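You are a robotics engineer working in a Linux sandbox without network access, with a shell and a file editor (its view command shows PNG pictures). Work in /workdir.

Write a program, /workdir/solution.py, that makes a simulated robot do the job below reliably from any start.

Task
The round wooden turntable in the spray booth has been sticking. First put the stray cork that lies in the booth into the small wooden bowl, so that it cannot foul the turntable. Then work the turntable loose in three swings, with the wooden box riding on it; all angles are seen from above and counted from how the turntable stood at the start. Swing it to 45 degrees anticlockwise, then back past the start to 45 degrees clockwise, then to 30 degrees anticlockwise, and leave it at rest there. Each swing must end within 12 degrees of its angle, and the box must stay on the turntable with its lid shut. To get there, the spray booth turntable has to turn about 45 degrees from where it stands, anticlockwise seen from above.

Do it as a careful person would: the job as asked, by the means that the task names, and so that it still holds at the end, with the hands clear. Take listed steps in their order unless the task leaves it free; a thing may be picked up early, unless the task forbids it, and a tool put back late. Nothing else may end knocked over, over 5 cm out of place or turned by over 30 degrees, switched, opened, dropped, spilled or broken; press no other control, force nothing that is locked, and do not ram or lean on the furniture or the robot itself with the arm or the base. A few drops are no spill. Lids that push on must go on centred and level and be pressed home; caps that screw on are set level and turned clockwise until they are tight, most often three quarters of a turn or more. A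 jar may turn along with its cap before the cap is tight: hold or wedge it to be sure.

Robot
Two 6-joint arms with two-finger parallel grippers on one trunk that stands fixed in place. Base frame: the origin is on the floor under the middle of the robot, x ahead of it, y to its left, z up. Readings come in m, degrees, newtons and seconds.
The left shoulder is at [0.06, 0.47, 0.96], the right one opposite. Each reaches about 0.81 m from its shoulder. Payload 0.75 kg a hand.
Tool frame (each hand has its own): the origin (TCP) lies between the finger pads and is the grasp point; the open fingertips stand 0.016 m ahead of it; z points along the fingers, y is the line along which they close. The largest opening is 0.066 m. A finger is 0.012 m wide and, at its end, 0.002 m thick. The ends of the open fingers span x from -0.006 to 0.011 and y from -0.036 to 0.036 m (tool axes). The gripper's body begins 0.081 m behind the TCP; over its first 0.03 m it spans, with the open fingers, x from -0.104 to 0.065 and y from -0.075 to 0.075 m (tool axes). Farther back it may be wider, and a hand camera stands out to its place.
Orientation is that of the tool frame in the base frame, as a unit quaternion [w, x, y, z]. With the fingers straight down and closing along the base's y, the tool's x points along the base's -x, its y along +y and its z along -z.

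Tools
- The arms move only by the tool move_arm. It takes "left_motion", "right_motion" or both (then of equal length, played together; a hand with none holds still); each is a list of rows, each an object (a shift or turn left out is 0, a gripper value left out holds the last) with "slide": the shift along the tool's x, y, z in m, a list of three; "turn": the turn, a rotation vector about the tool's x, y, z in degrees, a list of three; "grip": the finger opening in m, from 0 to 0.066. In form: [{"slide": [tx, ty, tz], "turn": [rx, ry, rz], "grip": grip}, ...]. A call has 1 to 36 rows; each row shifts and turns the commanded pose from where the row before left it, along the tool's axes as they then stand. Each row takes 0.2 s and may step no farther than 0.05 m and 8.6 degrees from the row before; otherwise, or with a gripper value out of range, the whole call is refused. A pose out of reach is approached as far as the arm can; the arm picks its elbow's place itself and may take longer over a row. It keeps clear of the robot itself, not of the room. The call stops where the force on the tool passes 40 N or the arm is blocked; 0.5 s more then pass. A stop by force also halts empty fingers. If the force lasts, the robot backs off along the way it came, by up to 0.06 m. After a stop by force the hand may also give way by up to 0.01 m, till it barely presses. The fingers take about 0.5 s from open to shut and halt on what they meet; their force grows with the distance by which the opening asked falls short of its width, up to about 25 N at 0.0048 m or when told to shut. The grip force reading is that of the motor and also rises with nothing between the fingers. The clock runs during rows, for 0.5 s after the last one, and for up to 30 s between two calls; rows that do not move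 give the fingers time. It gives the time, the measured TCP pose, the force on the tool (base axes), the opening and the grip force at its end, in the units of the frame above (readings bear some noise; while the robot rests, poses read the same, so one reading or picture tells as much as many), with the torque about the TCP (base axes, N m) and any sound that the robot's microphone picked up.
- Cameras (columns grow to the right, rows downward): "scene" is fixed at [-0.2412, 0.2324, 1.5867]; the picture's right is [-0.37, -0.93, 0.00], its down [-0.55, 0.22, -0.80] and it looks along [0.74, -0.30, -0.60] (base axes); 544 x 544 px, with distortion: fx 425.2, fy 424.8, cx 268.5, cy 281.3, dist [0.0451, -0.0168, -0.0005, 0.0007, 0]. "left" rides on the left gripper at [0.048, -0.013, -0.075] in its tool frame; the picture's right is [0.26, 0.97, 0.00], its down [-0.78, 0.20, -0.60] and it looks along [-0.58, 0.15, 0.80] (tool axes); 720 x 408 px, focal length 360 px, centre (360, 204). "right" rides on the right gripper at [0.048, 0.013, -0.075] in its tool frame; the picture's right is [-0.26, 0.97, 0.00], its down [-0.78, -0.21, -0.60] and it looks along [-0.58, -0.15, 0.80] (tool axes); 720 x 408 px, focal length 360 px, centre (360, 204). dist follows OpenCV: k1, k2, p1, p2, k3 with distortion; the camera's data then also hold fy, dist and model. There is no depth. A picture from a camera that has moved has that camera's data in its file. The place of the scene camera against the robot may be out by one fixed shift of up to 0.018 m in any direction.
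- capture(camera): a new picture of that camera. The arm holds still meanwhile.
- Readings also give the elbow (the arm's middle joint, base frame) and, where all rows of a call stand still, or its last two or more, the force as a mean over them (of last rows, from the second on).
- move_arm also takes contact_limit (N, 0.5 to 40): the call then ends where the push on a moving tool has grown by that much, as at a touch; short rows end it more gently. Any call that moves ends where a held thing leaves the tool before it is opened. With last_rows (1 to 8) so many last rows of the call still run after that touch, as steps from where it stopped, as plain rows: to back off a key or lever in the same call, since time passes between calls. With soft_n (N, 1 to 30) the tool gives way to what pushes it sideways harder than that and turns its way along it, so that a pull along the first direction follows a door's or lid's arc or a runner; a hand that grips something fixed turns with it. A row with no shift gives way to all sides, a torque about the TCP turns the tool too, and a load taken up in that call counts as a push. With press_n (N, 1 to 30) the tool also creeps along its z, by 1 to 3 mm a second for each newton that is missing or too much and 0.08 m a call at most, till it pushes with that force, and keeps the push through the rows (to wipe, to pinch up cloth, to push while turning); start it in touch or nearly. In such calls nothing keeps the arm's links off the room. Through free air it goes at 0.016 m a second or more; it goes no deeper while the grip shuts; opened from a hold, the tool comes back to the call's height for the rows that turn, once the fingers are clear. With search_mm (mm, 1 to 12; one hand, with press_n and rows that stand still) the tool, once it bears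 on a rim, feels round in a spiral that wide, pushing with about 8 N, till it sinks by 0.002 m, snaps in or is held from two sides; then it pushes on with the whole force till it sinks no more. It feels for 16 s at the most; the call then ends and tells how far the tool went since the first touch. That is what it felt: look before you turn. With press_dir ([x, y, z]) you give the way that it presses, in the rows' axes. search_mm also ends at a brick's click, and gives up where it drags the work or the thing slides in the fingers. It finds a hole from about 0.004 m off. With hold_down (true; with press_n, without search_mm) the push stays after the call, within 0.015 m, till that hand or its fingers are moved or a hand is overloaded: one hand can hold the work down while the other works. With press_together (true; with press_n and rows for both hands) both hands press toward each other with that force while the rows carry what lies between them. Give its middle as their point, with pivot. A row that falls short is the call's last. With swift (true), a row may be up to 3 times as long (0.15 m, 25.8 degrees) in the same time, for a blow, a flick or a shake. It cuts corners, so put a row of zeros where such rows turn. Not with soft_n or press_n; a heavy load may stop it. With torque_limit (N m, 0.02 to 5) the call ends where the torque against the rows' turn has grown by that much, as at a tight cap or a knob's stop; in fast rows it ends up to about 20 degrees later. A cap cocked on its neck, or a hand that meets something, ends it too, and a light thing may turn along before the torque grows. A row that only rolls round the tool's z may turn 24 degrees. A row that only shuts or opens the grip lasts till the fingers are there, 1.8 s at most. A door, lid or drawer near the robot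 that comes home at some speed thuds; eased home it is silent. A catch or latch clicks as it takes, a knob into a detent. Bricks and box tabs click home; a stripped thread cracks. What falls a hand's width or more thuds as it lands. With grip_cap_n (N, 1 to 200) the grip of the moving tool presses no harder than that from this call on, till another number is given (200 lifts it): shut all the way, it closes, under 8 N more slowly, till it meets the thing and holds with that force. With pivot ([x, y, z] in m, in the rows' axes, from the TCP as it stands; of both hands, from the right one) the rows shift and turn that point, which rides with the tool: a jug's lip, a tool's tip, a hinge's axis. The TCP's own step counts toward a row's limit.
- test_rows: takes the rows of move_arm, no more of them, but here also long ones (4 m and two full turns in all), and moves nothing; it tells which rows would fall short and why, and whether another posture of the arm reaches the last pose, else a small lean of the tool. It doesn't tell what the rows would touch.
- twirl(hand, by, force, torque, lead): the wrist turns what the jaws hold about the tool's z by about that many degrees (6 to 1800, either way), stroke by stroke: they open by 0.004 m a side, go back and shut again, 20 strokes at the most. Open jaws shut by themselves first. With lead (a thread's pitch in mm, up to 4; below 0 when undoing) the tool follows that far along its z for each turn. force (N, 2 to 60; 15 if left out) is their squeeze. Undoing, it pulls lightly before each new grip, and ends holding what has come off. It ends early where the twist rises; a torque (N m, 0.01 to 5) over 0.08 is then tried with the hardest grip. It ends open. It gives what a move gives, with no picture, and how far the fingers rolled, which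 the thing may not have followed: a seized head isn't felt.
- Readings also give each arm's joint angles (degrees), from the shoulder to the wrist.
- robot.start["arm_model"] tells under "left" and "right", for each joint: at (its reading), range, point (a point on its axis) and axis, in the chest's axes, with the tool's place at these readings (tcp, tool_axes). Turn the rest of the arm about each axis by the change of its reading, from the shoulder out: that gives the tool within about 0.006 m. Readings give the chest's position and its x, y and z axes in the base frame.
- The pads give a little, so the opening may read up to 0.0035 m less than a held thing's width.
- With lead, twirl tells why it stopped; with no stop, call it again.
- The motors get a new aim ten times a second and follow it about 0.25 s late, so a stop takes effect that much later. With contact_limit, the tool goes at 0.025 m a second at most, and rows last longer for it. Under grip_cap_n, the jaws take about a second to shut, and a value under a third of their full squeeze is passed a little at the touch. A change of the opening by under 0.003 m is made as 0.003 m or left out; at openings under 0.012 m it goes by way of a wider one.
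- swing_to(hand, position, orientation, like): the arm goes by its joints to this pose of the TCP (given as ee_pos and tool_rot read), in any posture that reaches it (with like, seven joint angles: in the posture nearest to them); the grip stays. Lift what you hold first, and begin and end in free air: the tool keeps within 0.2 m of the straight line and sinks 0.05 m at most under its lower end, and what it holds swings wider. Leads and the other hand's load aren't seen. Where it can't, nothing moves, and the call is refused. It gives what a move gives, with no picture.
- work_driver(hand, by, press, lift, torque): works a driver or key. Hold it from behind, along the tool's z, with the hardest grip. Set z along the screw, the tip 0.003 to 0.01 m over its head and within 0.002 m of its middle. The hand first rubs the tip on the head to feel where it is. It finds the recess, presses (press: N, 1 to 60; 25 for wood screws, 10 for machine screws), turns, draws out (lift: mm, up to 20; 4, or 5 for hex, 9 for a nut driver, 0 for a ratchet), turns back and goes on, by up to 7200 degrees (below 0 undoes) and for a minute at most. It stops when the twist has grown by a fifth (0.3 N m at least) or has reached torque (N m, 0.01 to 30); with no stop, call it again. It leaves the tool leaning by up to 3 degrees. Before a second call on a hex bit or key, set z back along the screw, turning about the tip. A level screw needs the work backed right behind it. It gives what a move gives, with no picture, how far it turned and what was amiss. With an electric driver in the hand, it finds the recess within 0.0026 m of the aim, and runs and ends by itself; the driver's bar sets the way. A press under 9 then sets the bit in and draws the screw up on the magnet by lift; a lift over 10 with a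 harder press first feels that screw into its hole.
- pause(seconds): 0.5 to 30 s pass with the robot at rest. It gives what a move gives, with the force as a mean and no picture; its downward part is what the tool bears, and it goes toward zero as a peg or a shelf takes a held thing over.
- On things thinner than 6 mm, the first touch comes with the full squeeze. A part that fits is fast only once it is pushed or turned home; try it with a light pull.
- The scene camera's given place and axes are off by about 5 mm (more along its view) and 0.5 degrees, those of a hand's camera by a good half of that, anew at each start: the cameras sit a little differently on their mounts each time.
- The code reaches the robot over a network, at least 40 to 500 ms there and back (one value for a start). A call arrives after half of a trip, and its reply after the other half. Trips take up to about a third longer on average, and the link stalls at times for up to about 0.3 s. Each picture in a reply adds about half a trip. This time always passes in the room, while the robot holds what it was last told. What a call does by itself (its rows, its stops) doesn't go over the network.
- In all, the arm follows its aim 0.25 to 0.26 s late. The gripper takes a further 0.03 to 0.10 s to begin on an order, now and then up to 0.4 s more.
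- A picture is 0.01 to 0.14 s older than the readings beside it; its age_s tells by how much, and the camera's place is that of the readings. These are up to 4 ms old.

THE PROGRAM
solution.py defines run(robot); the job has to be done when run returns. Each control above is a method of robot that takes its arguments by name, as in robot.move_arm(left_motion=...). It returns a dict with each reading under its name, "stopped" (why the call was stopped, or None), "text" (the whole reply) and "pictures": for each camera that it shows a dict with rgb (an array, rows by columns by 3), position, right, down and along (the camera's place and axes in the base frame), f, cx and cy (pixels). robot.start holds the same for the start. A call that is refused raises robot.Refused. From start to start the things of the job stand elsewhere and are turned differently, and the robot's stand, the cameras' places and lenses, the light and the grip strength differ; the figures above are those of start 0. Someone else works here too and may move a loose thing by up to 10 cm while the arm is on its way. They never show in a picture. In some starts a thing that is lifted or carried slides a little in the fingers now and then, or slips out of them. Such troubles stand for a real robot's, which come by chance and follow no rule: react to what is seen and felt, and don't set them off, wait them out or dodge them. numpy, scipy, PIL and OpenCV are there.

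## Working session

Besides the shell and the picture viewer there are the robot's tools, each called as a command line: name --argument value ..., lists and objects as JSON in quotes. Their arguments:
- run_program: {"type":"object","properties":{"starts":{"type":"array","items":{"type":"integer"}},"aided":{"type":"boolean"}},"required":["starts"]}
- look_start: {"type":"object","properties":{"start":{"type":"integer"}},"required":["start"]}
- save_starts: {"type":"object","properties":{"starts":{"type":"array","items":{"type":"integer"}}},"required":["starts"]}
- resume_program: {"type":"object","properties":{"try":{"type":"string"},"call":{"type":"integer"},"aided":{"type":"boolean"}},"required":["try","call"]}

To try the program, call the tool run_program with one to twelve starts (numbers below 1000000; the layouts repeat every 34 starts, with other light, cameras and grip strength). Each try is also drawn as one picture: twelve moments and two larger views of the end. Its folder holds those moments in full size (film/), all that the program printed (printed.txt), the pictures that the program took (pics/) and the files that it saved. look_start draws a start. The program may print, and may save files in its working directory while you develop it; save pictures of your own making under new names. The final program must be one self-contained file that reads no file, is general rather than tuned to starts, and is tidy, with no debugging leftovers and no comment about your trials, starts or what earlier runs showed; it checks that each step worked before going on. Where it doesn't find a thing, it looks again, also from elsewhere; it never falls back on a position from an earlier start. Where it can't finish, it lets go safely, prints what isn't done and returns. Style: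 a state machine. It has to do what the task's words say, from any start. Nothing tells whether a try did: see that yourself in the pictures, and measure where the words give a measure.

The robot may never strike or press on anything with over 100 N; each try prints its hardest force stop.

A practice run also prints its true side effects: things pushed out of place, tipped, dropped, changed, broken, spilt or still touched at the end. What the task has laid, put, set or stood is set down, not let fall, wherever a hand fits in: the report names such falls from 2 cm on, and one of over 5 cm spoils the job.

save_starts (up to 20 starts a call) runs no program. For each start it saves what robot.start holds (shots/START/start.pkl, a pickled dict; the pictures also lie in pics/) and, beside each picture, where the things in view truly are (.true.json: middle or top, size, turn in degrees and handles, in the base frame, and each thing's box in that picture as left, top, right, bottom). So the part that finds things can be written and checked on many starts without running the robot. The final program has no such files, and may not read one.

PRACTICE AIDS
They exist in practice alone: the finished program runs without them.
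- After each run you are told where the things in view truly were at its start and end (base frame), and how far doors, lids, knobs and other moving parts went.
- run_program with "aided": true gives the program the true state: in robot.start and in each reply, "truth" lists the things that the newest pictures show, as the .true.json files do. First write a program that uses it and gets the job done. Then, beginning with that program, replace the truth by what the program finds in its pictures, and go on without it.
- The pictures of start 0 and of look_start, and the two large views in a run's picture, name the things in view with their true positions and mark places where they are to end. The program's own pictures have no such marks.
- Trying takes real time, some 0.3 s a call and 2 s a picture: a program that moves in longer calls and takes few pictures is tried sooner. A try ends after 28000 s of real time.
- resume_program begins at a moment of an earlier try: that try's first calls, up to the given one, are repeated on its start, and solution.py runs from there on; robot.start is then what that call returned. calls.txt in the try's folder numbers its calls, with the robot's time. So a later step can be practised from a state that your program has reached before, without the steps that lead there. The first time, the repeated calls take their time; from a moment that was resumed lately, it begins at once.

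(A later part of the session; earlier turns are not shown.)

View /workdir/pics/m_scene0.png

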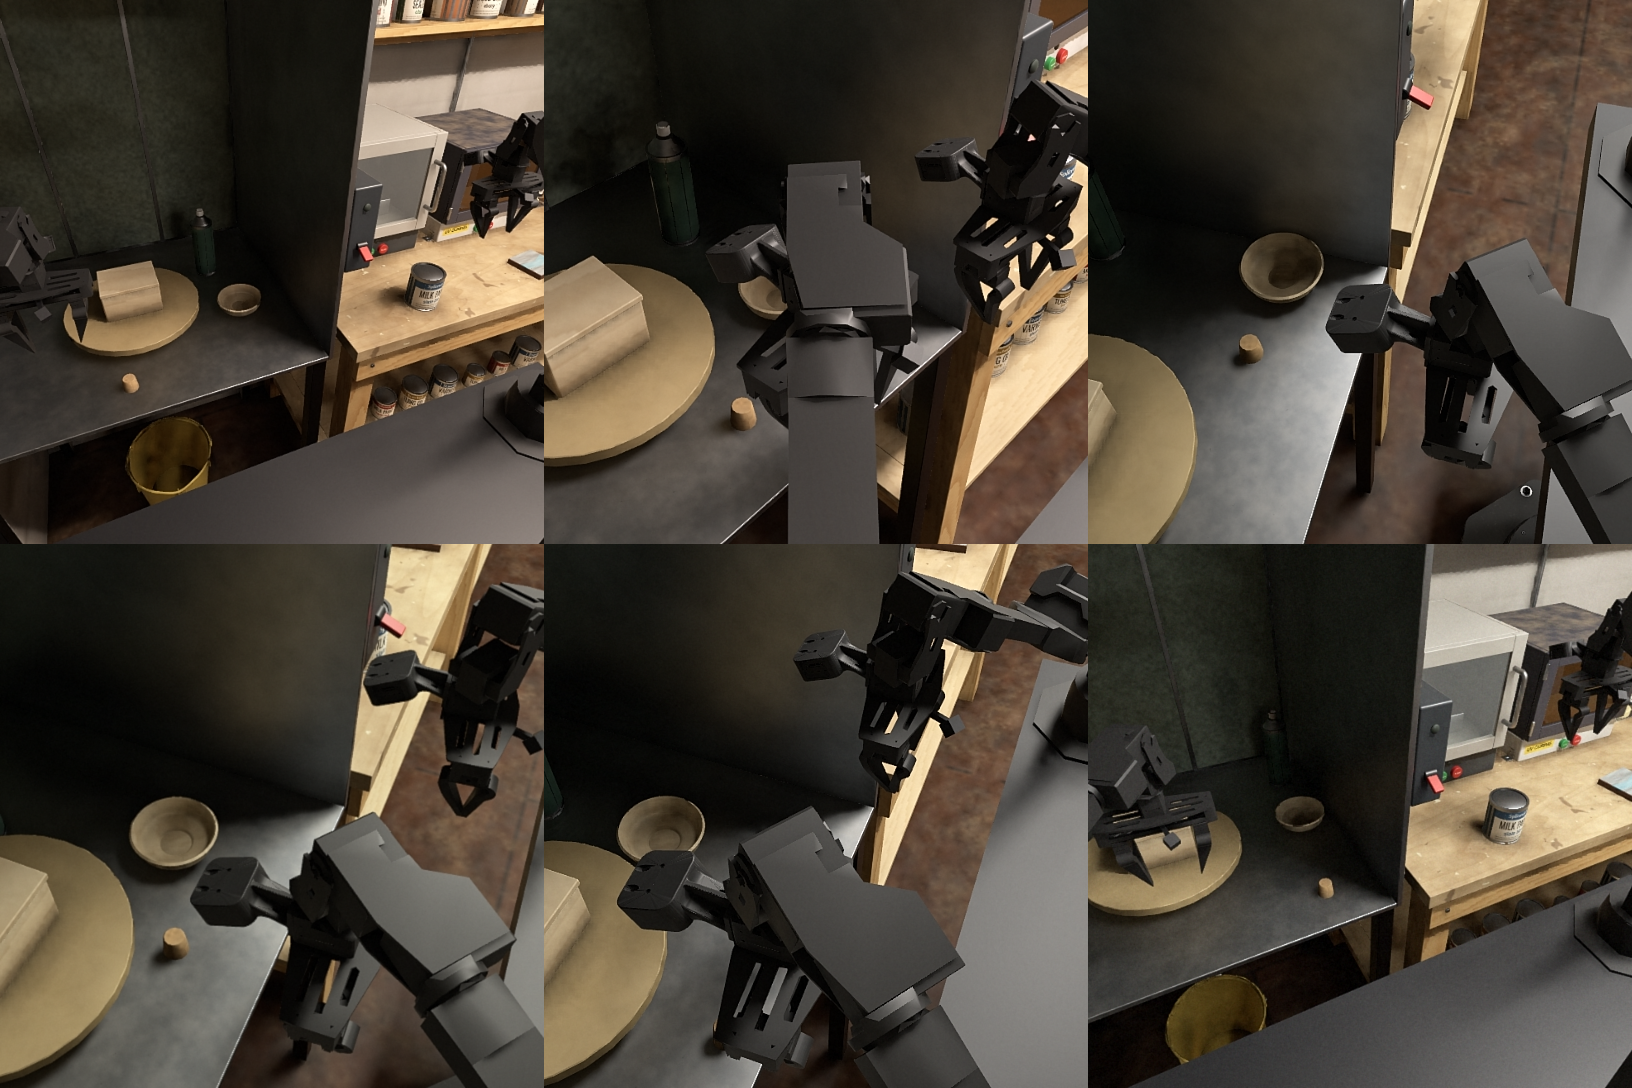

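View /workdir/pics/m_scene1.png

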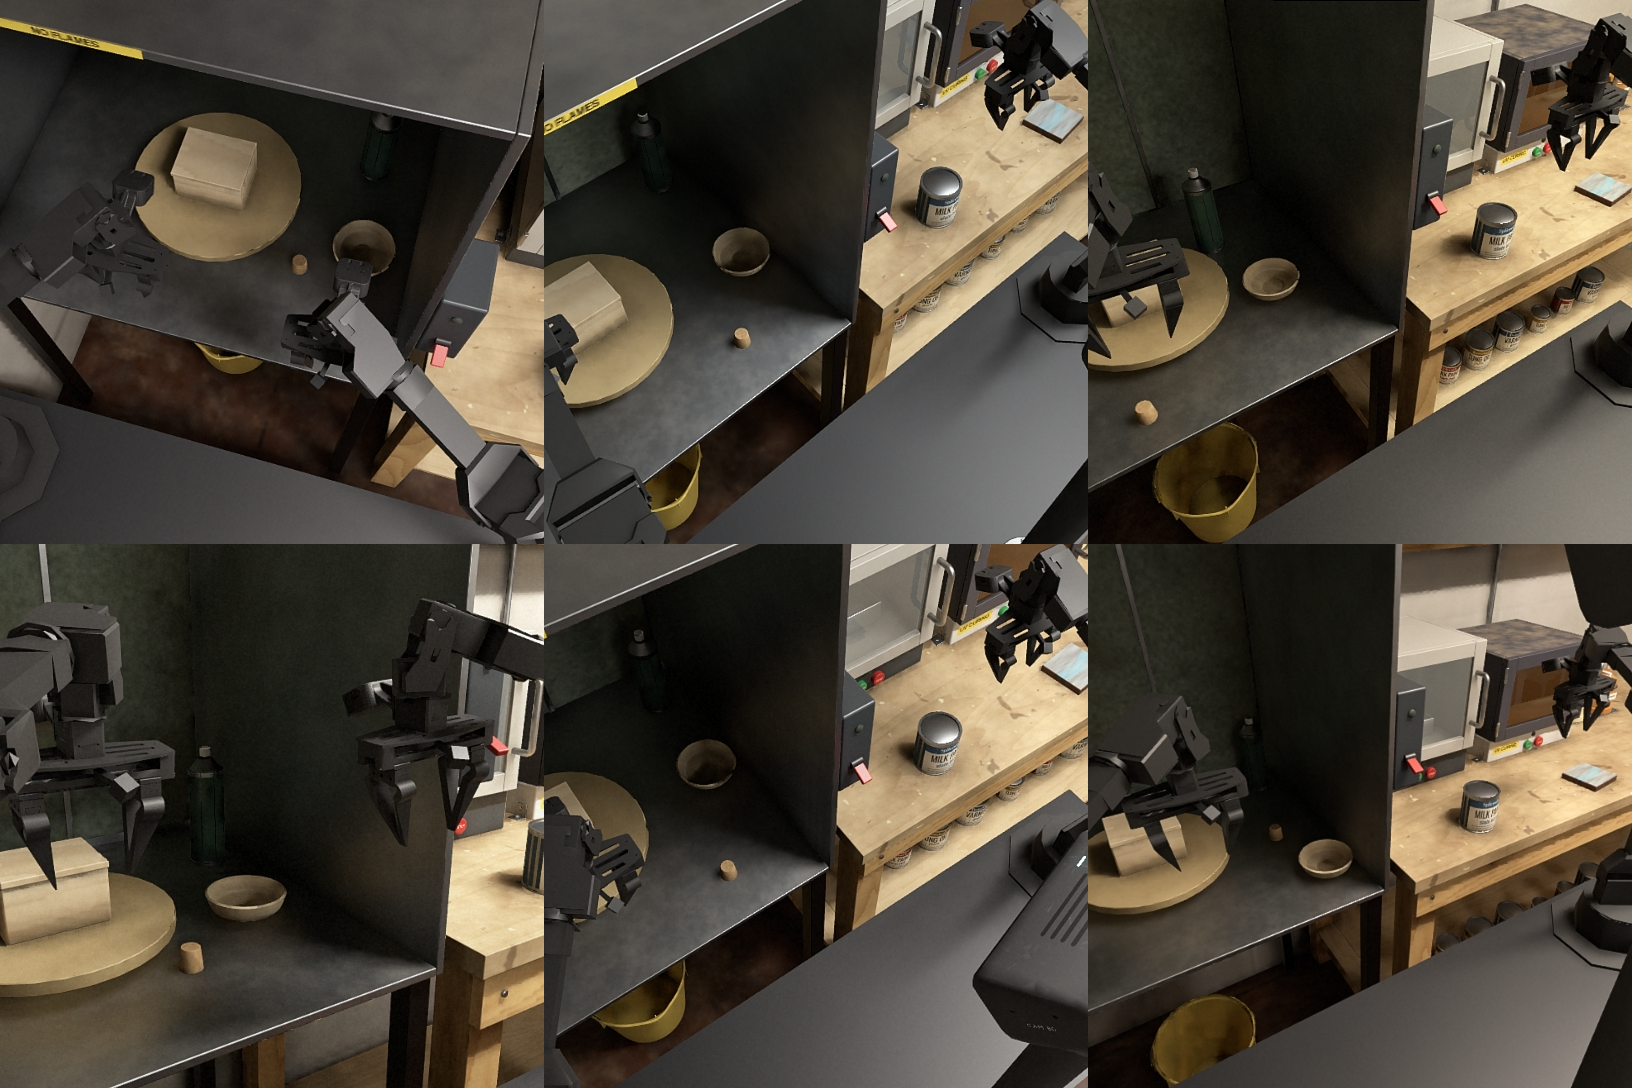

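View /workdir/pics/m_scene2.png

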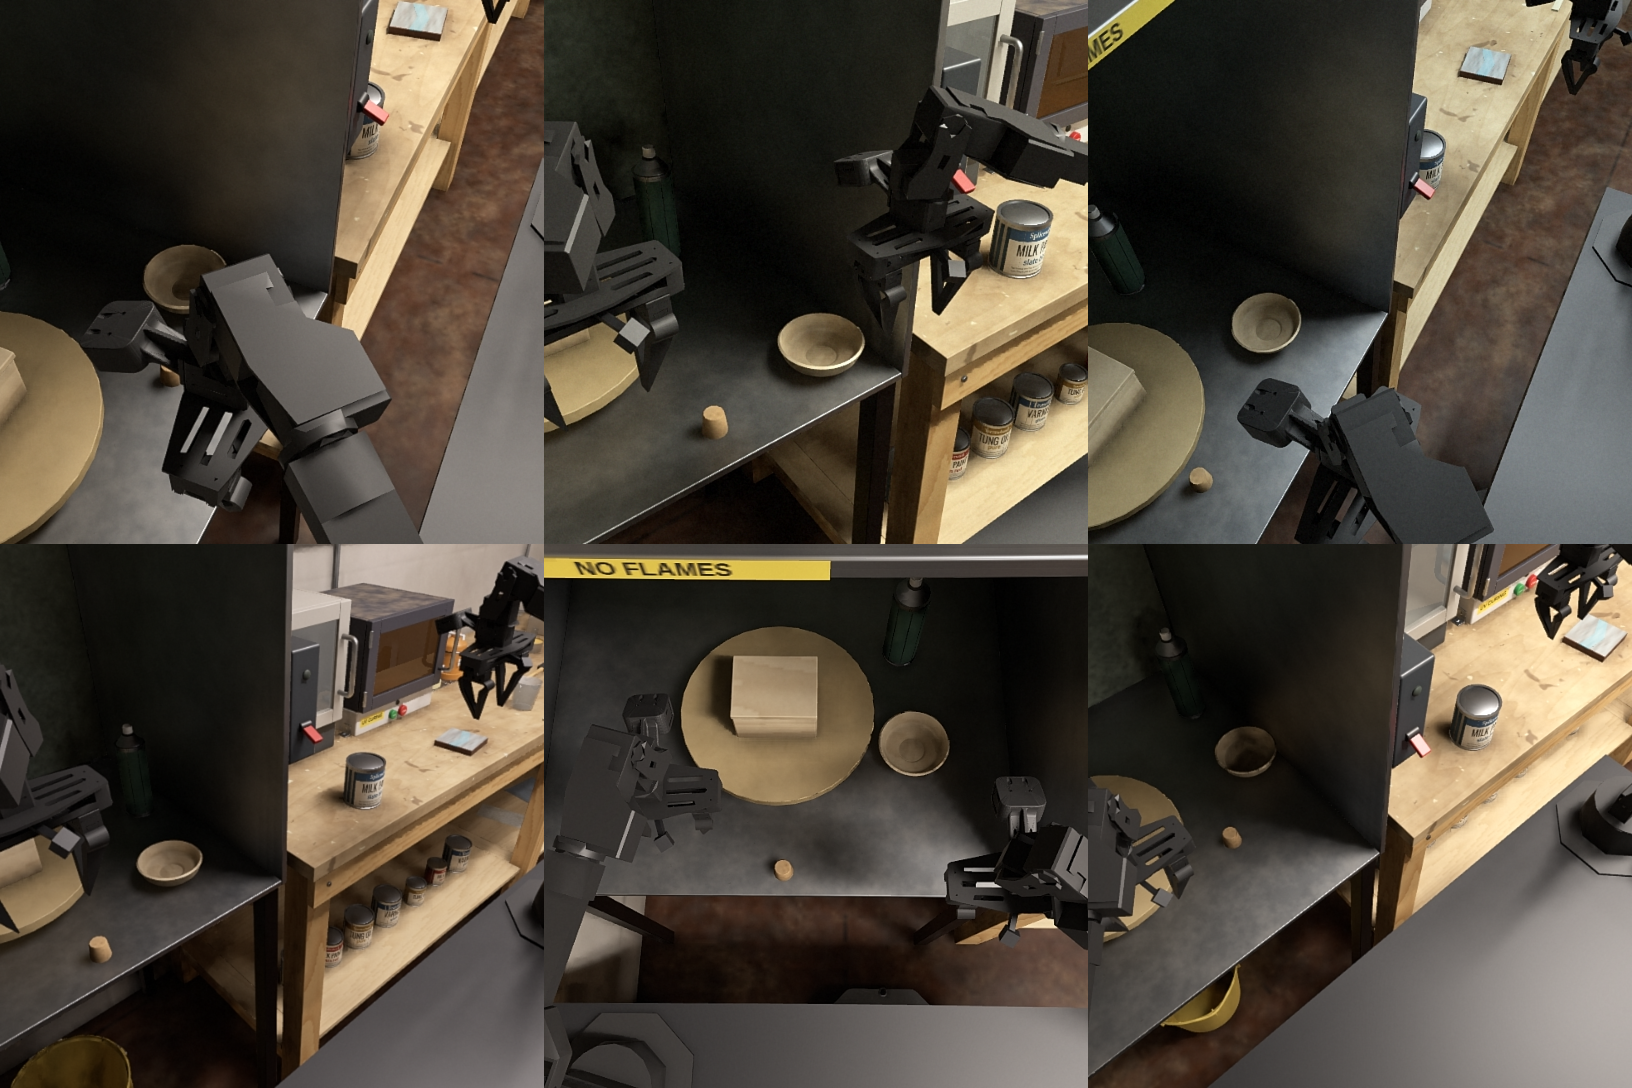

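View /workdir/pics/m_scene3.png

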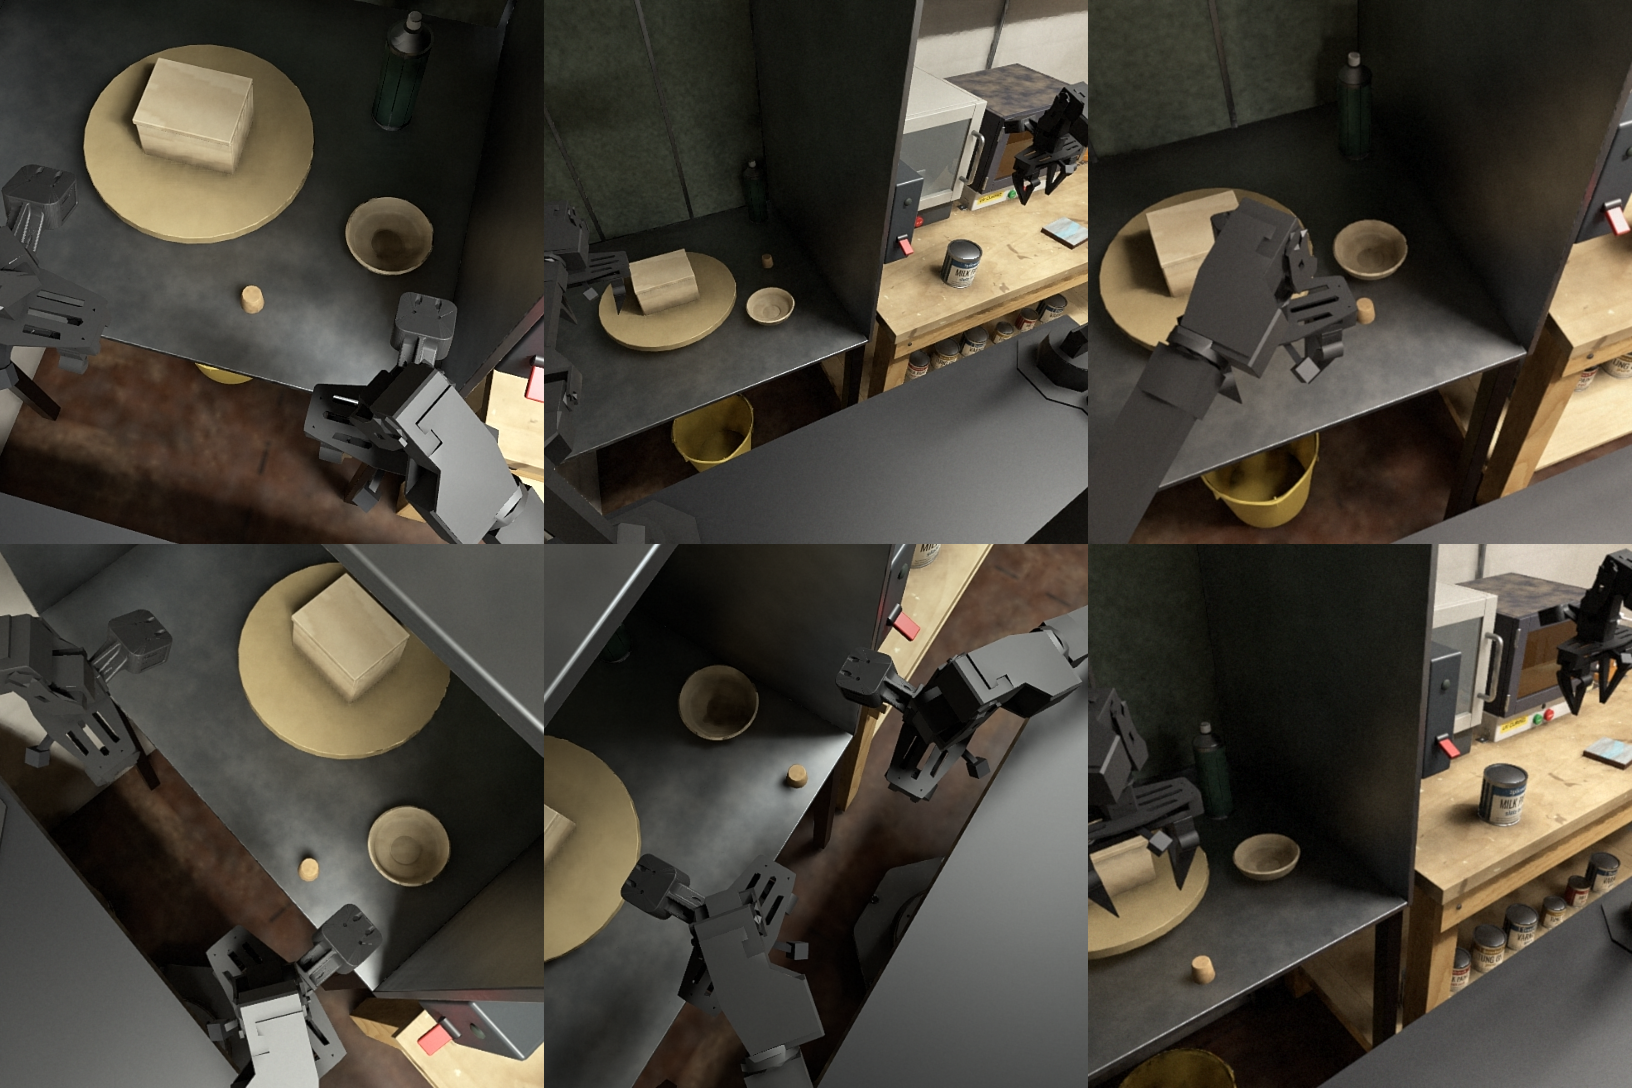

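```bash
cd /workdir; python3 -c "
from PIL import Image
for k in range(2):
    W=Image.new('RGB',(540*3,306*4))
    for j in range(12):
        W.paste(Image.open(f'shots/{k*12+j}/pics/000_left.png').resize((540,306)),(540*(j%3),306*(j//3)))
    W.save(f'pics/m_left{k}.png')
"
```

```text
(no output)
```

View /workdir/pics/m_left0.png

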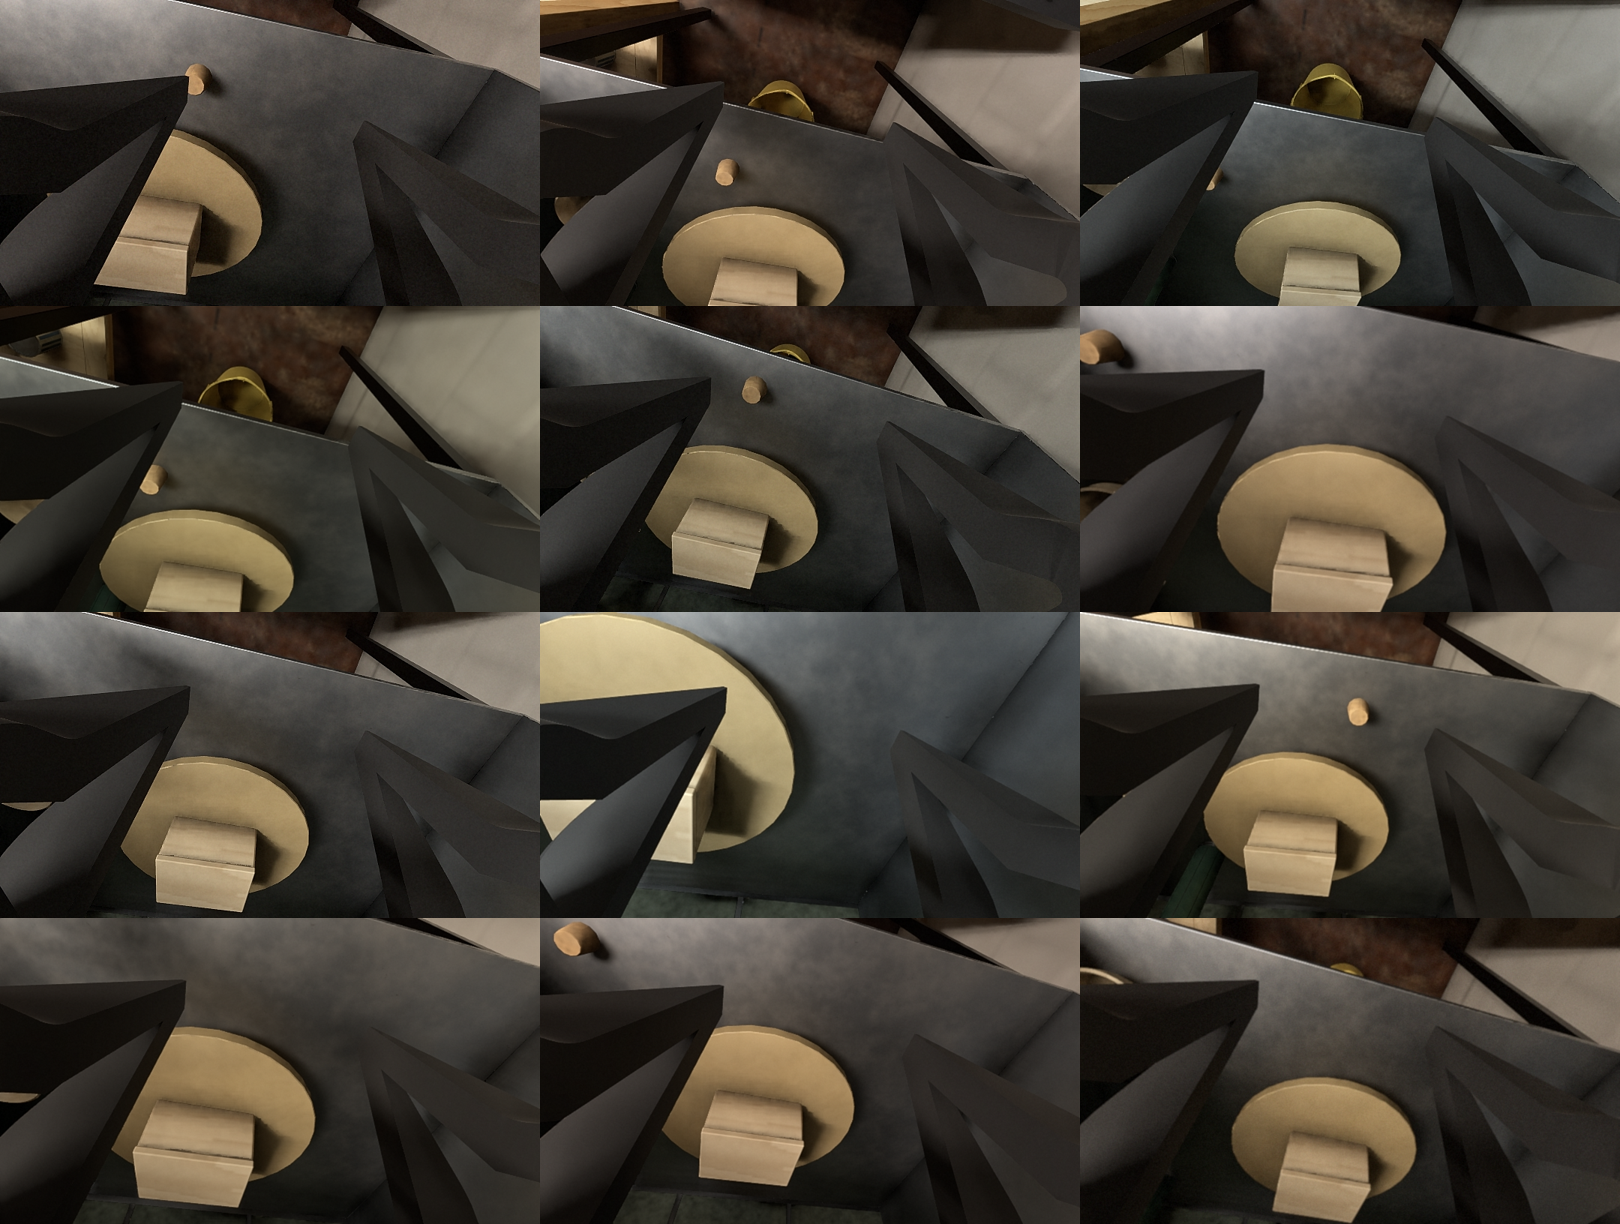

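```bash
mkdir -p /workdir/dev && cd /workdir && cat > dev/util.py <<'EOF'
import pickle,json,numpy as np,cv2
def load(i):
    s=pickle.load(open(f'/workdir/shots/{i}/start.pkl','rb'))
    T={}
    for c in ['scene','left','right']:
        for t in json.load(open(f'/workdir/shots/{i}/pics/000_{c}.true.json'))['things']: T.setdefault(t['name'],t)
    return s,T
def KD(p):
    K=np.array([[p['f'],0,p['cx']],[0,p.get('fy',p['f']),p['cy']],[0,0,1.]])
    return K,np.array(p.get('dist',np.zeros(5)),float)
def Rc(p): return np.array([p['right'],p['down'],p['along']],float)
def proj(p,X):
    K,D=KD(p); Xc=(np.atleast_2d(X)-p['position'])@Rc(p).T
    return cv2.projectPoints(Xc,np.zeros(3),np.zeros(3),K,D)[0][:,0]
def back(p,uv,z):
    K,D=KD(p); n=cv2.undistortPoints(np.array(uv,float).reshape(-1,1,2),K,D)[:,0]
    d=np.c_[n,np.ones(len(n))]@Rc(p)
    return p['position']+d*((z-p['position'][2])/d[:,2])[:,None]
def ortho(p,z,x0,x1,y0,y1,res=0.001):
    xs=np.arange(x1,x0,-res); ys=np.arange(y1,y0,-res)
    X,Y=np.meshgrid(xs,ys,indexing='ij')
    uv=proj(p,np.c_[X.ravel(),Y.ravel(),np.full(X.size,z)]).reshape(*X.shape,2).astype(np.float32)
    return cv2.remap(p['rgb'],uv[...,0],uv[...,1],cv2.INTER_LINEAR)
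EOF
cat > dev/a.py <<'EOF'
from util import *
ims=[]
for i in (16,6):
    s,T=load(i); p=s['pictures']['scene']; c=T['spray booth turntable']['centre']
    im=ortho(p,0.872,c[0]-0.4,c[0]+0.4,c[1]-0.45,c[1]+0.45,0.001125)
    im=(255*(im/255.)**0.6).astype(np.uint8)
    for k in range(-4,5):
        y=int((0.4-k*0.1)/0.001125); x=int((0.45-k*0.1)/0.001125)
        cv2.line(im,(0,y),(800,y),(0,255,255),1); cv2.line(im,(x,0),(x,800),(0,255,255),1)
    ims.append(im)
cv2.imwrite('/workdir/pics/a.png',np.hstack(ims)[...,::-1])
EOF
cd dev && python3 a.py
```

```text
(no output)
```

View /workdir/pics/a.png

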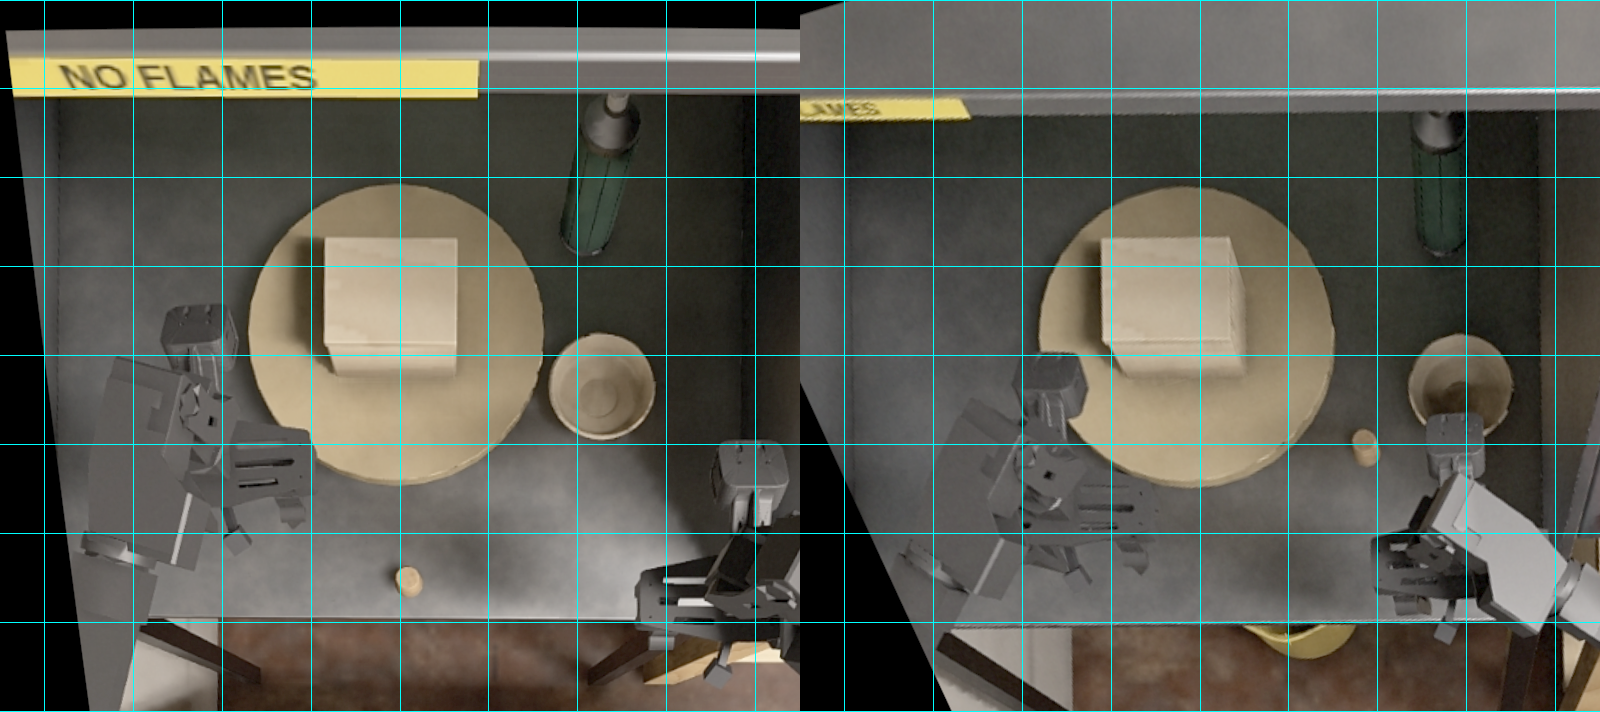

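```bash
cd /workdir && cat > dev/base.py <<'EOF'
import pickle
import numpy as np
from scipy.spatial.transform import Rotation as Rot

def quat(q): return Rot.from_quat([q[1], q[2], q[3], q[0]]).as_matrix()
def tool(yaw, tilt, roll=0.0):
    """yaw: heading of lean (deg), tilt from vertical"""
    down = np.diag([-1.0, 1.0, -1.0])
    return (Rot.from_euler('z', yaw, degrees=True) * Rot.from_euler('y', -tilt, degrees=True)).as_matrix() @ down @ Rot.from_euler('z', roll, degrees=True).as_matrix()
SH = np.array([0.06, 0.47, 0.96])
def heading(p): return np.degrees(np.arctan2(p[1]-SH[1], p[0]-SH[0]))

class Bot:
    def __init__(s, robot):
        s.r = robot; s.last = robot.start; s.log = []; s.n = 0
        s.cmd = {h: s.pose(h) for h in ('left', 'right')}
        s.truth = {}
        s.note(robot.start, 'start')
    def note(s, r, tag):
        s.last = {**s.last, **r}
        for t in r.get('truth', []) or []:
            s.truth[t['name']] = t
        s.log.append((tag, r))
    def pose(s, h='left'):
        return np.array(s.last[h+'_ee_pos'], float), quat(s.last[h+'_tool_rot'])
    def rows(s, p0, R0, way, step=0.04, turn=7.0):
        rows = []
        for p1, R1 in way:
            rv = Rot.from_matrix(R0.T @ R1).as_rotvec()
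            n = max(1, int(np.ceil(max(np.linalg.norm(p1-p0)/step, np.degrees(np.linalg.norm(rv))/turn))))
            for k in range(n):
                rows.append({'slide': (R0.T @ (p1-p0)/n).tolist() if k == 0 else (R0.T @ d).tolist(), 'turn': np.degrees(rv/n).tolist()})
                if k == 0: d = (p1-p0)/n
                R0 = R0 @ Rot.from_rotvec(rv/n).as_matrix()
            p0 = p1
        return rows
    def go(s, way, h='left', grip=None, step=0.04, turn=7.0, frm=None, tag='', **kw):
        p0, R0 = frm or s.cmd[h]
        rows = s.rows(p0, R0, [(np.array(p, float), R) for p, R in way], step, turn)
        if grip is not None: rows[0]['grip'] = grip
        for i in range(0, len(rows), 36):
            r = s.r.move_arm(**{h+'_motion': rows[i:i+36]}, **kw)
            s.note(r, 'move')
            if r['stopped']: break
        s.cmd[h] = (np.array(way[-1][0], float), way[-1][1])
        p, R = s.pose(h)
        print(tag, h, 'cmd', s.cmd[h][0].round(4), 'err', (p-s.cmd[h][0]).round(4), np.degrees(Rot.from_matrix(R @ s.cmd[h][1].T).as_rotvec()).round(1), 'F', r[h+'_contact_force'], 'gap', r[h+'_finger_gap'], 'stop', r['stopped'], 't', r['clock'], 'pics', list(r.get('pictures', {})))
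        return r
    def cap(s, cam, tag=''):
        r = s.r.capture(camera=cam); s.note(r, 'cap '+tag); return r
    def save(s):
        pickle.dump(s.log, open('log.pkl', 'wb'))
EOF
cat > dev/e1.py <<'EOF'
def run(robot):
    b = Bot(robot)
    print(list(robot.start.keys()))
    try:
        p, R = b.pose('right')
        if p[1] > -0.3:
            b.go([((0.16, p[1]-0.03, 1.15), R), ((0.17, -0.3, 1.15), R)], 'right')
        for pos, tilt, yaw in (((0.25, 0.33, 1.2), 0, -20), ((0.25, 0.33, 1.25), 0, -45), ((0.28, 0.33, 1.25), -10, -35), ((0.3, 0.33, 1.15), 10, -15)):
            r = b.go([(pos, tool(yaw, tilt))])
            r = b.cap('left')
        print(r['text'])
        b.go([b.cmd['left']]); b.go([b.cmd['left']], grip=0.0)
        b.go([b.cmd['left']]*3)
        r = b.cap('left')
        c = np.array(b.truth['spray booth turntable']['pivot'])
        a0 = np.radians(heading(c))+np.pi
        def at(a, z, rad=0.135):
            p = np.array([c[0]+rad*np.cos(a0+np.radians(a)), c[1]+rad*np.sin(a0+np.radians(a)), z])
            return p, tool(heading(p), 30)
        b.go([at(0, 1.05)])
        b.go([at(0, 0.96)])
        b.cap('left')
        r = b.go([at(0, 0.92)], contact_limit=5, step=0.01)
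        print(r['text'])
        b.cap('left'); b.cap('scene')
        z = b.pose()[0][2]
        b.cmd['left'] = at(0, z)
        r = b.go([at(0, z)]*4, press_n=8, press_dir=(at(0,z)[1].T @ [0, 0, -1]).tolist())
        print(r['text'])
        r = b.go([at(a, z) for a in range(5, 46, 5)], press_n=8, press_dir=(at(0,z)[1].T @ [0, 0, -1]).tolist())
        print(r['text'])
        b.cap('scene'); print(b.truth['spray booth turntable'], b.truth['keepsake box'])
        b.go([at(45, z+0.08)])
        b.go([((0.3, 0.33, 1.15), tool(-15, 10))], grip=0.066)
        b.cap('left'); print(b.truth['spray booth turntable'], b.truth['keepsake box'])
    finally:
        b.save()
EOF
cat dev/base.py dev/e1.py > solution.py
```

```text
(no output)
```

run_program --starts '[16]' --aided true

```text
start 16: the program ran to its end; ended at 25 s after 25 calls; force stops 0; side effects: none; picture: runs/003_start16/film.png
truly, at the start (base frame, m): bottle cork middle [0.379, 0.237, 0.887], turned 71.0 degrees; nut bowl middle [0.588, 0.026, 0.891], turned -4.0 degrees; spray booth turntable middle [0.64, 0.25, 0.906], turned to 0.0 degrees (shut 0.0, open 360.0); keepsake box lid middle [0.638, 0.25, 0.996], turned to -0.0 degrees (shut 0.0, open 100.0); keepsake box middle [0.64, 0.25, 0.954], turned -90.0 degrees
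truly, at the end (base frame, m): bottle cork middle [0.379, 0.237, 0.887], turned 71.0 degrees; nut bowl middle [0.588, 0.026, 0.891], turned -4.0 degrees; spray booth turntable middle [0.64, 0.25, 0.906], turned to 28.5 degrees (shut 0.0, open 360.0); keepsake box lid middle [0.638, 0.249, 0.996], turned to -0.0 degrees (shut 0.0, open 100.0); settled paint tin middle [0.42, -0.45, 0.927], turned -90.0 degrees; keepsake box middle [0.64, 0.25, 0.954], turned -61.0 degrees
truly, parts that move: spray booth turntable turns from 0 (shut) to 360 (open) degrees: 0 at the start, 0 to 30.7 on the way, 28.5 at the end; keepsake box lid turns from 0 (shut) to 100 (open) degrees: -0 at the start, -0 to -0 on the way, -0 at the end; lacquer spray can button slides from 0 (shut) to 3 (open) mm: -0 at the start, -0 to -0 on the way, -0 at the end
left_grip_force: 16.7
left_joint angles: [26.0, 13.1, 0.0, 104.6, 7.2, 22.4, -6.4]
left_elbow: [0.173, 0.4149, 1.239]
right_ee_pos: [0.1692, -0.299, 1.1509]
right_tool_rot: [-0.002, -0.001, 1.0, -0.002]
right_contact_force: [2.7, 4.4, 2.5]
right_mean force: [2.42, 4.71, 2.31]
right_torque: [0.04, -0.11, -0.01]
right_finger_gap: 0.066
right_grip_force: 0.1
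right_joint angles: [57.3, -26.5, 0.0, 97.9, 0.1, 108.9, 57.2]
right_elbow: [0.0159, -0.538, 1.2548]
left joints allow a turn about the tool's z of: [170.0, -180.0]
chest position: [-0.0001, 0.0001, 0.96]
chest axes: [[1.0, 0.0, 0.0], [0.0, 1.0, 0.0], [0.0, 0.0, 1.0]]
 left cmd [0.5169 0.1946 0.9591] err [ 0.0056 -0.0593 -0.019 ] [-6.6 -9.3 -5.7] F [-9.0, 10.3, 4.3] gap 0.0 stop None t 21.4 pics []
clock: 21.4
left_ee_pos: [0.5225, 0.1353, 0.9401]
left_tool_rot: [0.335, 0.295, 0.888, -0.114]
left_contact_force: [-9.0, 10.3, 4.3]
left_torque: [-0.21, -0.36, 0.01]
left_finger_gap: 0.0
left_grip_force: 16.9
left_joint angles: [35.5, 21.8, 0.0, 93.1, 2.8, 23.7, -3.6]
left_elbow: [0.1961, 0.3729, 1.2159]
right_ee_pos: [0.1691, -0.2991, 1.151]
right_tool_rot: [-0.002, -0.001, 1.0, -0.002]
right_contact_force: [2.7, 3.6, 2.5]
right_torque: [0.04, -0.13, -0.01]
right_finger_gap: 0.066
right_grip_force: 0.1
right_joint angles: [57.3, -26.5, 0.0, 97.9, 0.1, 108.9, 57.2]
right_elbow: [0.0159, -0.538, 1.2548]
left joints allow a turn about the tool's z of: [170.0, -180.0]
chest position: [-0.0001, 0.0001, 0.96]
chest axes: [[1.0, 0.0, 0.0], [0.0, 1.0, 0.0], [0.0, 0.0, 1.0]]
{'name': 'spray booth turntable', 'centre': [0.64, 0.25, 0.906], 'handles': [[0.511, 0.173, 0.91]], 'moves': 'turns', 'axis': [0.0, 0.0, 1.0], 'pivot': [0.64, 0.25, 0.9], 'now': 30.7, 'shut_open': [0.0, 360.0]} {'name': 'keepsake box', 'centre': [0.64, 0.25, 0.954], 'size': [0.13, 0.1, 0.073], 'yaw': -59.0, 'tilt': 0, 'foot_top_z': [0.918, 0.991]}
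 left cmd [0.5169 0.1946 1.0391] err [-0.0114 -0.0572 -0.0545] [-4.9 -6.3 -6.6] F [0.5, 0.0, -8.5] gap 0.0 stop None t 22.5 pics []
 left cmd [0.3  0.33 1.15] err [-0.0029 -0.0275 -0.0779] [-6.  -7.9 -6.8] F [8.0, -6.2, 5.1] gap 0.0657 stop None t 24.5 pics []
{'name': 'spray booth turntable', 'centre': [0.64, 0.25, 0.906], 'handles': [[0.508, 0.178, 0.91]], 'moves': 'turns', 'axis': [0.0, 0.0, 1.0], 'pivot': [0.64, 0.25, 0.9], 'now': 28.5, 'shut_open': [0.0, 360.0]} {'name': 'keepsake box', 'centre': [0.64, 0.25, 0.954], 'size': [0.13, 0.1, 0.073], 'yaw': -61.0, 'tilt': 0, 'foot_top_z': [0.918, 0.991]}
```

```bash
cd /workdir/runs/003_start16; ls . pics; grep -v '^right_\|^chest\|^left_[eftg]' printed.txt | cut -c1-400; cat calls.txt | cut -c1-200 | head -30
```

```text
.:
calls.txt
film
film.png
log.pkl
pics
printed.txt
solution.py

pics:
000_left.json
000_left.png
000_right.json
000_right.png
000_scene.json
000_scene.png
003_left.json
003_left.png
006_left.json
006_left.png
008_left.json
008_left.png
010_left.json
010_left.png
015_left.json
015_left.png
018_left.json
018_left.png
021_left.json
021_left.png
022_scene.json
022_scene.png
025_scene.json
025_scene.png
028_left.json
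028_left.png
['stopped', 'text', 'clock', 'left_ee_pos', 'left_tool_rot', 'left_contact_force', 'left_torque', 'left_finger_gap', 'left_grip_force', 'left_joint angles', 'left_elbow', 'right_ee_pos', 'right_tool_rot', 'right_contact_force', 'right_torque', 'right_finger_gap', 'right_grip_force', 'right_joint angles', 'right_elbow', 'chest position', 'chest axes', 'truth', 'pictures', 'arm_model']
 right cmd [ 0.17 -0.3   1.15] err [0.0005 0.0039 0.0019] [ 0.7 -0.3 -0. ] F [4.3, 8.0, 7.0] gap 0.066 stop None t 2.8 pics []
 left cmd [0.25 0.33 1.2 ] err [ 0.0019 -0.0033 -0.0043] [0.7 0.6 0.2] F [2.2, -0.3, -7.2] gap 0.066 stop None t 4.5 pics []
 left cmd [0.25 0.33 1.25] err [-0.0034 -0.0002 -0.007 ] [-0.4 -0.7  3.4] F [-8.1, 4.0, -15.8] gap 0.066 stop None t 6.0 pics []
 left cmd [0.28 0.33 1.25] err [-0.0319 -0.0012 -0.0077] [-6.4 -8.5 -6.6] F [-7.3, 4.9, -16.1] gap 0.066 stop None t 6.9 pics []
 left cmd [0.3  0.33 1.15] err [-0.0153 -0.016  -0.004 ] [-5.8 -7.3 -6.8] F [9.0, -4.2, 8.7] gap 0.066 stop None t 8.6 pics []
taken
 left cmd [0.3  0.33 1.15] err [-0.015  -0.0163 -0.005 ] [-5.9 -7.8 -6.6] F [8.4, -4.0, 7.8] gap 0.066 stop None t 9.5 pics []
 left cmd [0.3  0.33 1.15] err [-0.0152 -0.0164 -0.0051] [-6.  -7.7 -6.5] F [6.4, -7.2, 7.5] gap 0.0 stop None t 10.7 pics []
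 left cmd [0.3  0.33 1.15] err [-0.0152 -0.0163 -0.0052] [-6.  -7.7 -6.4] F [6.3, -6.4, 6.3] gap 0.0 stop None t 11.9 pics []
 left cmd [0.5138 0.2979 1.05  ] err [-0.0152 -0.0467  0.0319] [-5.8 -7.5 -6.7] F [-13.4, 5.2, -4.1] gap 0.0 stop None t 13.8 pics []
 left cmd [0.5138 0.2979 0.96  ] err [ 0.0024 -0.0569  0.0407] [-6.2 -8.3 -6.6] F [2.1, 0.4, 5.9] gap 0.0 stop None t 15.0 pics []
 left cmd [0.5138 0.2979 0.92  ] err [ 0.0076 -0.0629  0.0391] [-6.2 -8.3 -6.7] F [1.6, 0.1, 6.7] gap 0.0 stop None t 17.4 pics []
clock: 17.4
left_contact_force: [1.6, 0.1, 6.7]
left_joint angles: [25.9, 11.7, 0.0, 104.0, 6.8, 24.4, -6.0]
left joints allow a turn about the tool's z of: [170.0, -180.0]
 left cmd [0.5138 0.2979 0.9591] err [ 0.0097 -0.0645 -0.0124] [-6.2 -8.3 -6.6] F [1.7, 0.1, 7.2] gap 0.0 stop None t 19.0 pics []
clock: 19.0
left_contact_force: [1.7, 0.1, 7.2]
left_mean force: [2.02, -0.61, 6.47]
left_joint angles: [26.0, 13.1, 0.0, 104.6, 7.2, 22.4, -6.4]
left joints allow a turn about the tool's z of: [170.0, -180.0]
 left cmd [0.5169 0.1946 0.9591] err [ 0.0056 -0.0593 -0.019 ] [-6.6 -9.3 -5.7] F [-9.0, 10.3, 4.3] gap 0.0 stop None t 21.4 pics []
clock: 21.4
left_contact_force: [-9.0, 10.3, 4.3]
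left_joint angles: [35.5, 21.8, 0.0, 93.1, 2.8, 23.7, -3.6]
left joints allow a turn about the tool's z of: [170.0, -180.0]
{'name': 'spray booth turntable', 'centre': [0.64, 0.25, 0.906], 'handles': [[0.511, 0.173, 0.91]], 'moves': 'turns', 'axis': [0.0, 0.0, 1.0], 'pivot': [0.64, 0.25, 0.9], 'now': 30.7, 'shut_open': [0.0, 360.0]} {'name': 'keepsake box', 'centre': [0.64, 0.25, 0.954], 'size': [0.13, 0.1, 0.073], 'yaw': -59.0, 'tilt': 0, 'foot_top_z': [0.918, 0.991]}
 left cmd [0.5169 0.1946 1.0391] err [-0.0114 -0.0572 -0.0545] [-4.9 -6.3 -6.6] F [0.5, 0.0, -8.5] gap 0.0 stop None t 22.5 pics []
 left cmd [0.3  0.33 1.15] err [-0.0029 -0.0275 -0.0779] [-6.  -7.9 -6.8] F [8.0, -6.2, 5.1] gap 0.0657 stop None t 24.5 pics []
{'name': 'spray booth turntable', 'centre': [0.64, 0.25, 0.906], 'handles': [[0.508, 0.178, 0.91]], 'moves': 'turns', 'axis': [0.0, 0.0, 1.0], 'pivot': [0.64, 0.25, 0.9], 'now': 28.5, 'shut_open': [0.0, 360.0]} {'name': 'keepsake box', 'centre': [0.64, 0.25, 0.954], 'size': [0.13, 0.1, 0.073], 'yaw': -61.0, 'tilt': 0, 'foot_top_z': [0.918, 0.991]}
1 2.8 s move_arm
2 4.5 s move_arm
3 4.5 s capture
4 6.0 s move_arm
5 6.1 s capture
6 6.9 s move_arm
7 7.0 s capture
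8 8.6 s move_arm
9 8.7 s capture
10 9.5 s move_arm
11 10.7 s move_arm
12 11.9 s move_arm
13 12.0 s capture
14 13.8 s move_arm
15 15.0 s move_arm
16 15.1 s capture
17 17.4 s move_arm
18 17.5 s capture
19 17.6 s capture
20 19.0 s move_arm
21 21.4 s move_arm
22 21.5 s capture
23 22.5 s move_arm
24 24.5 s move_arm
25 24.6 s capture
```

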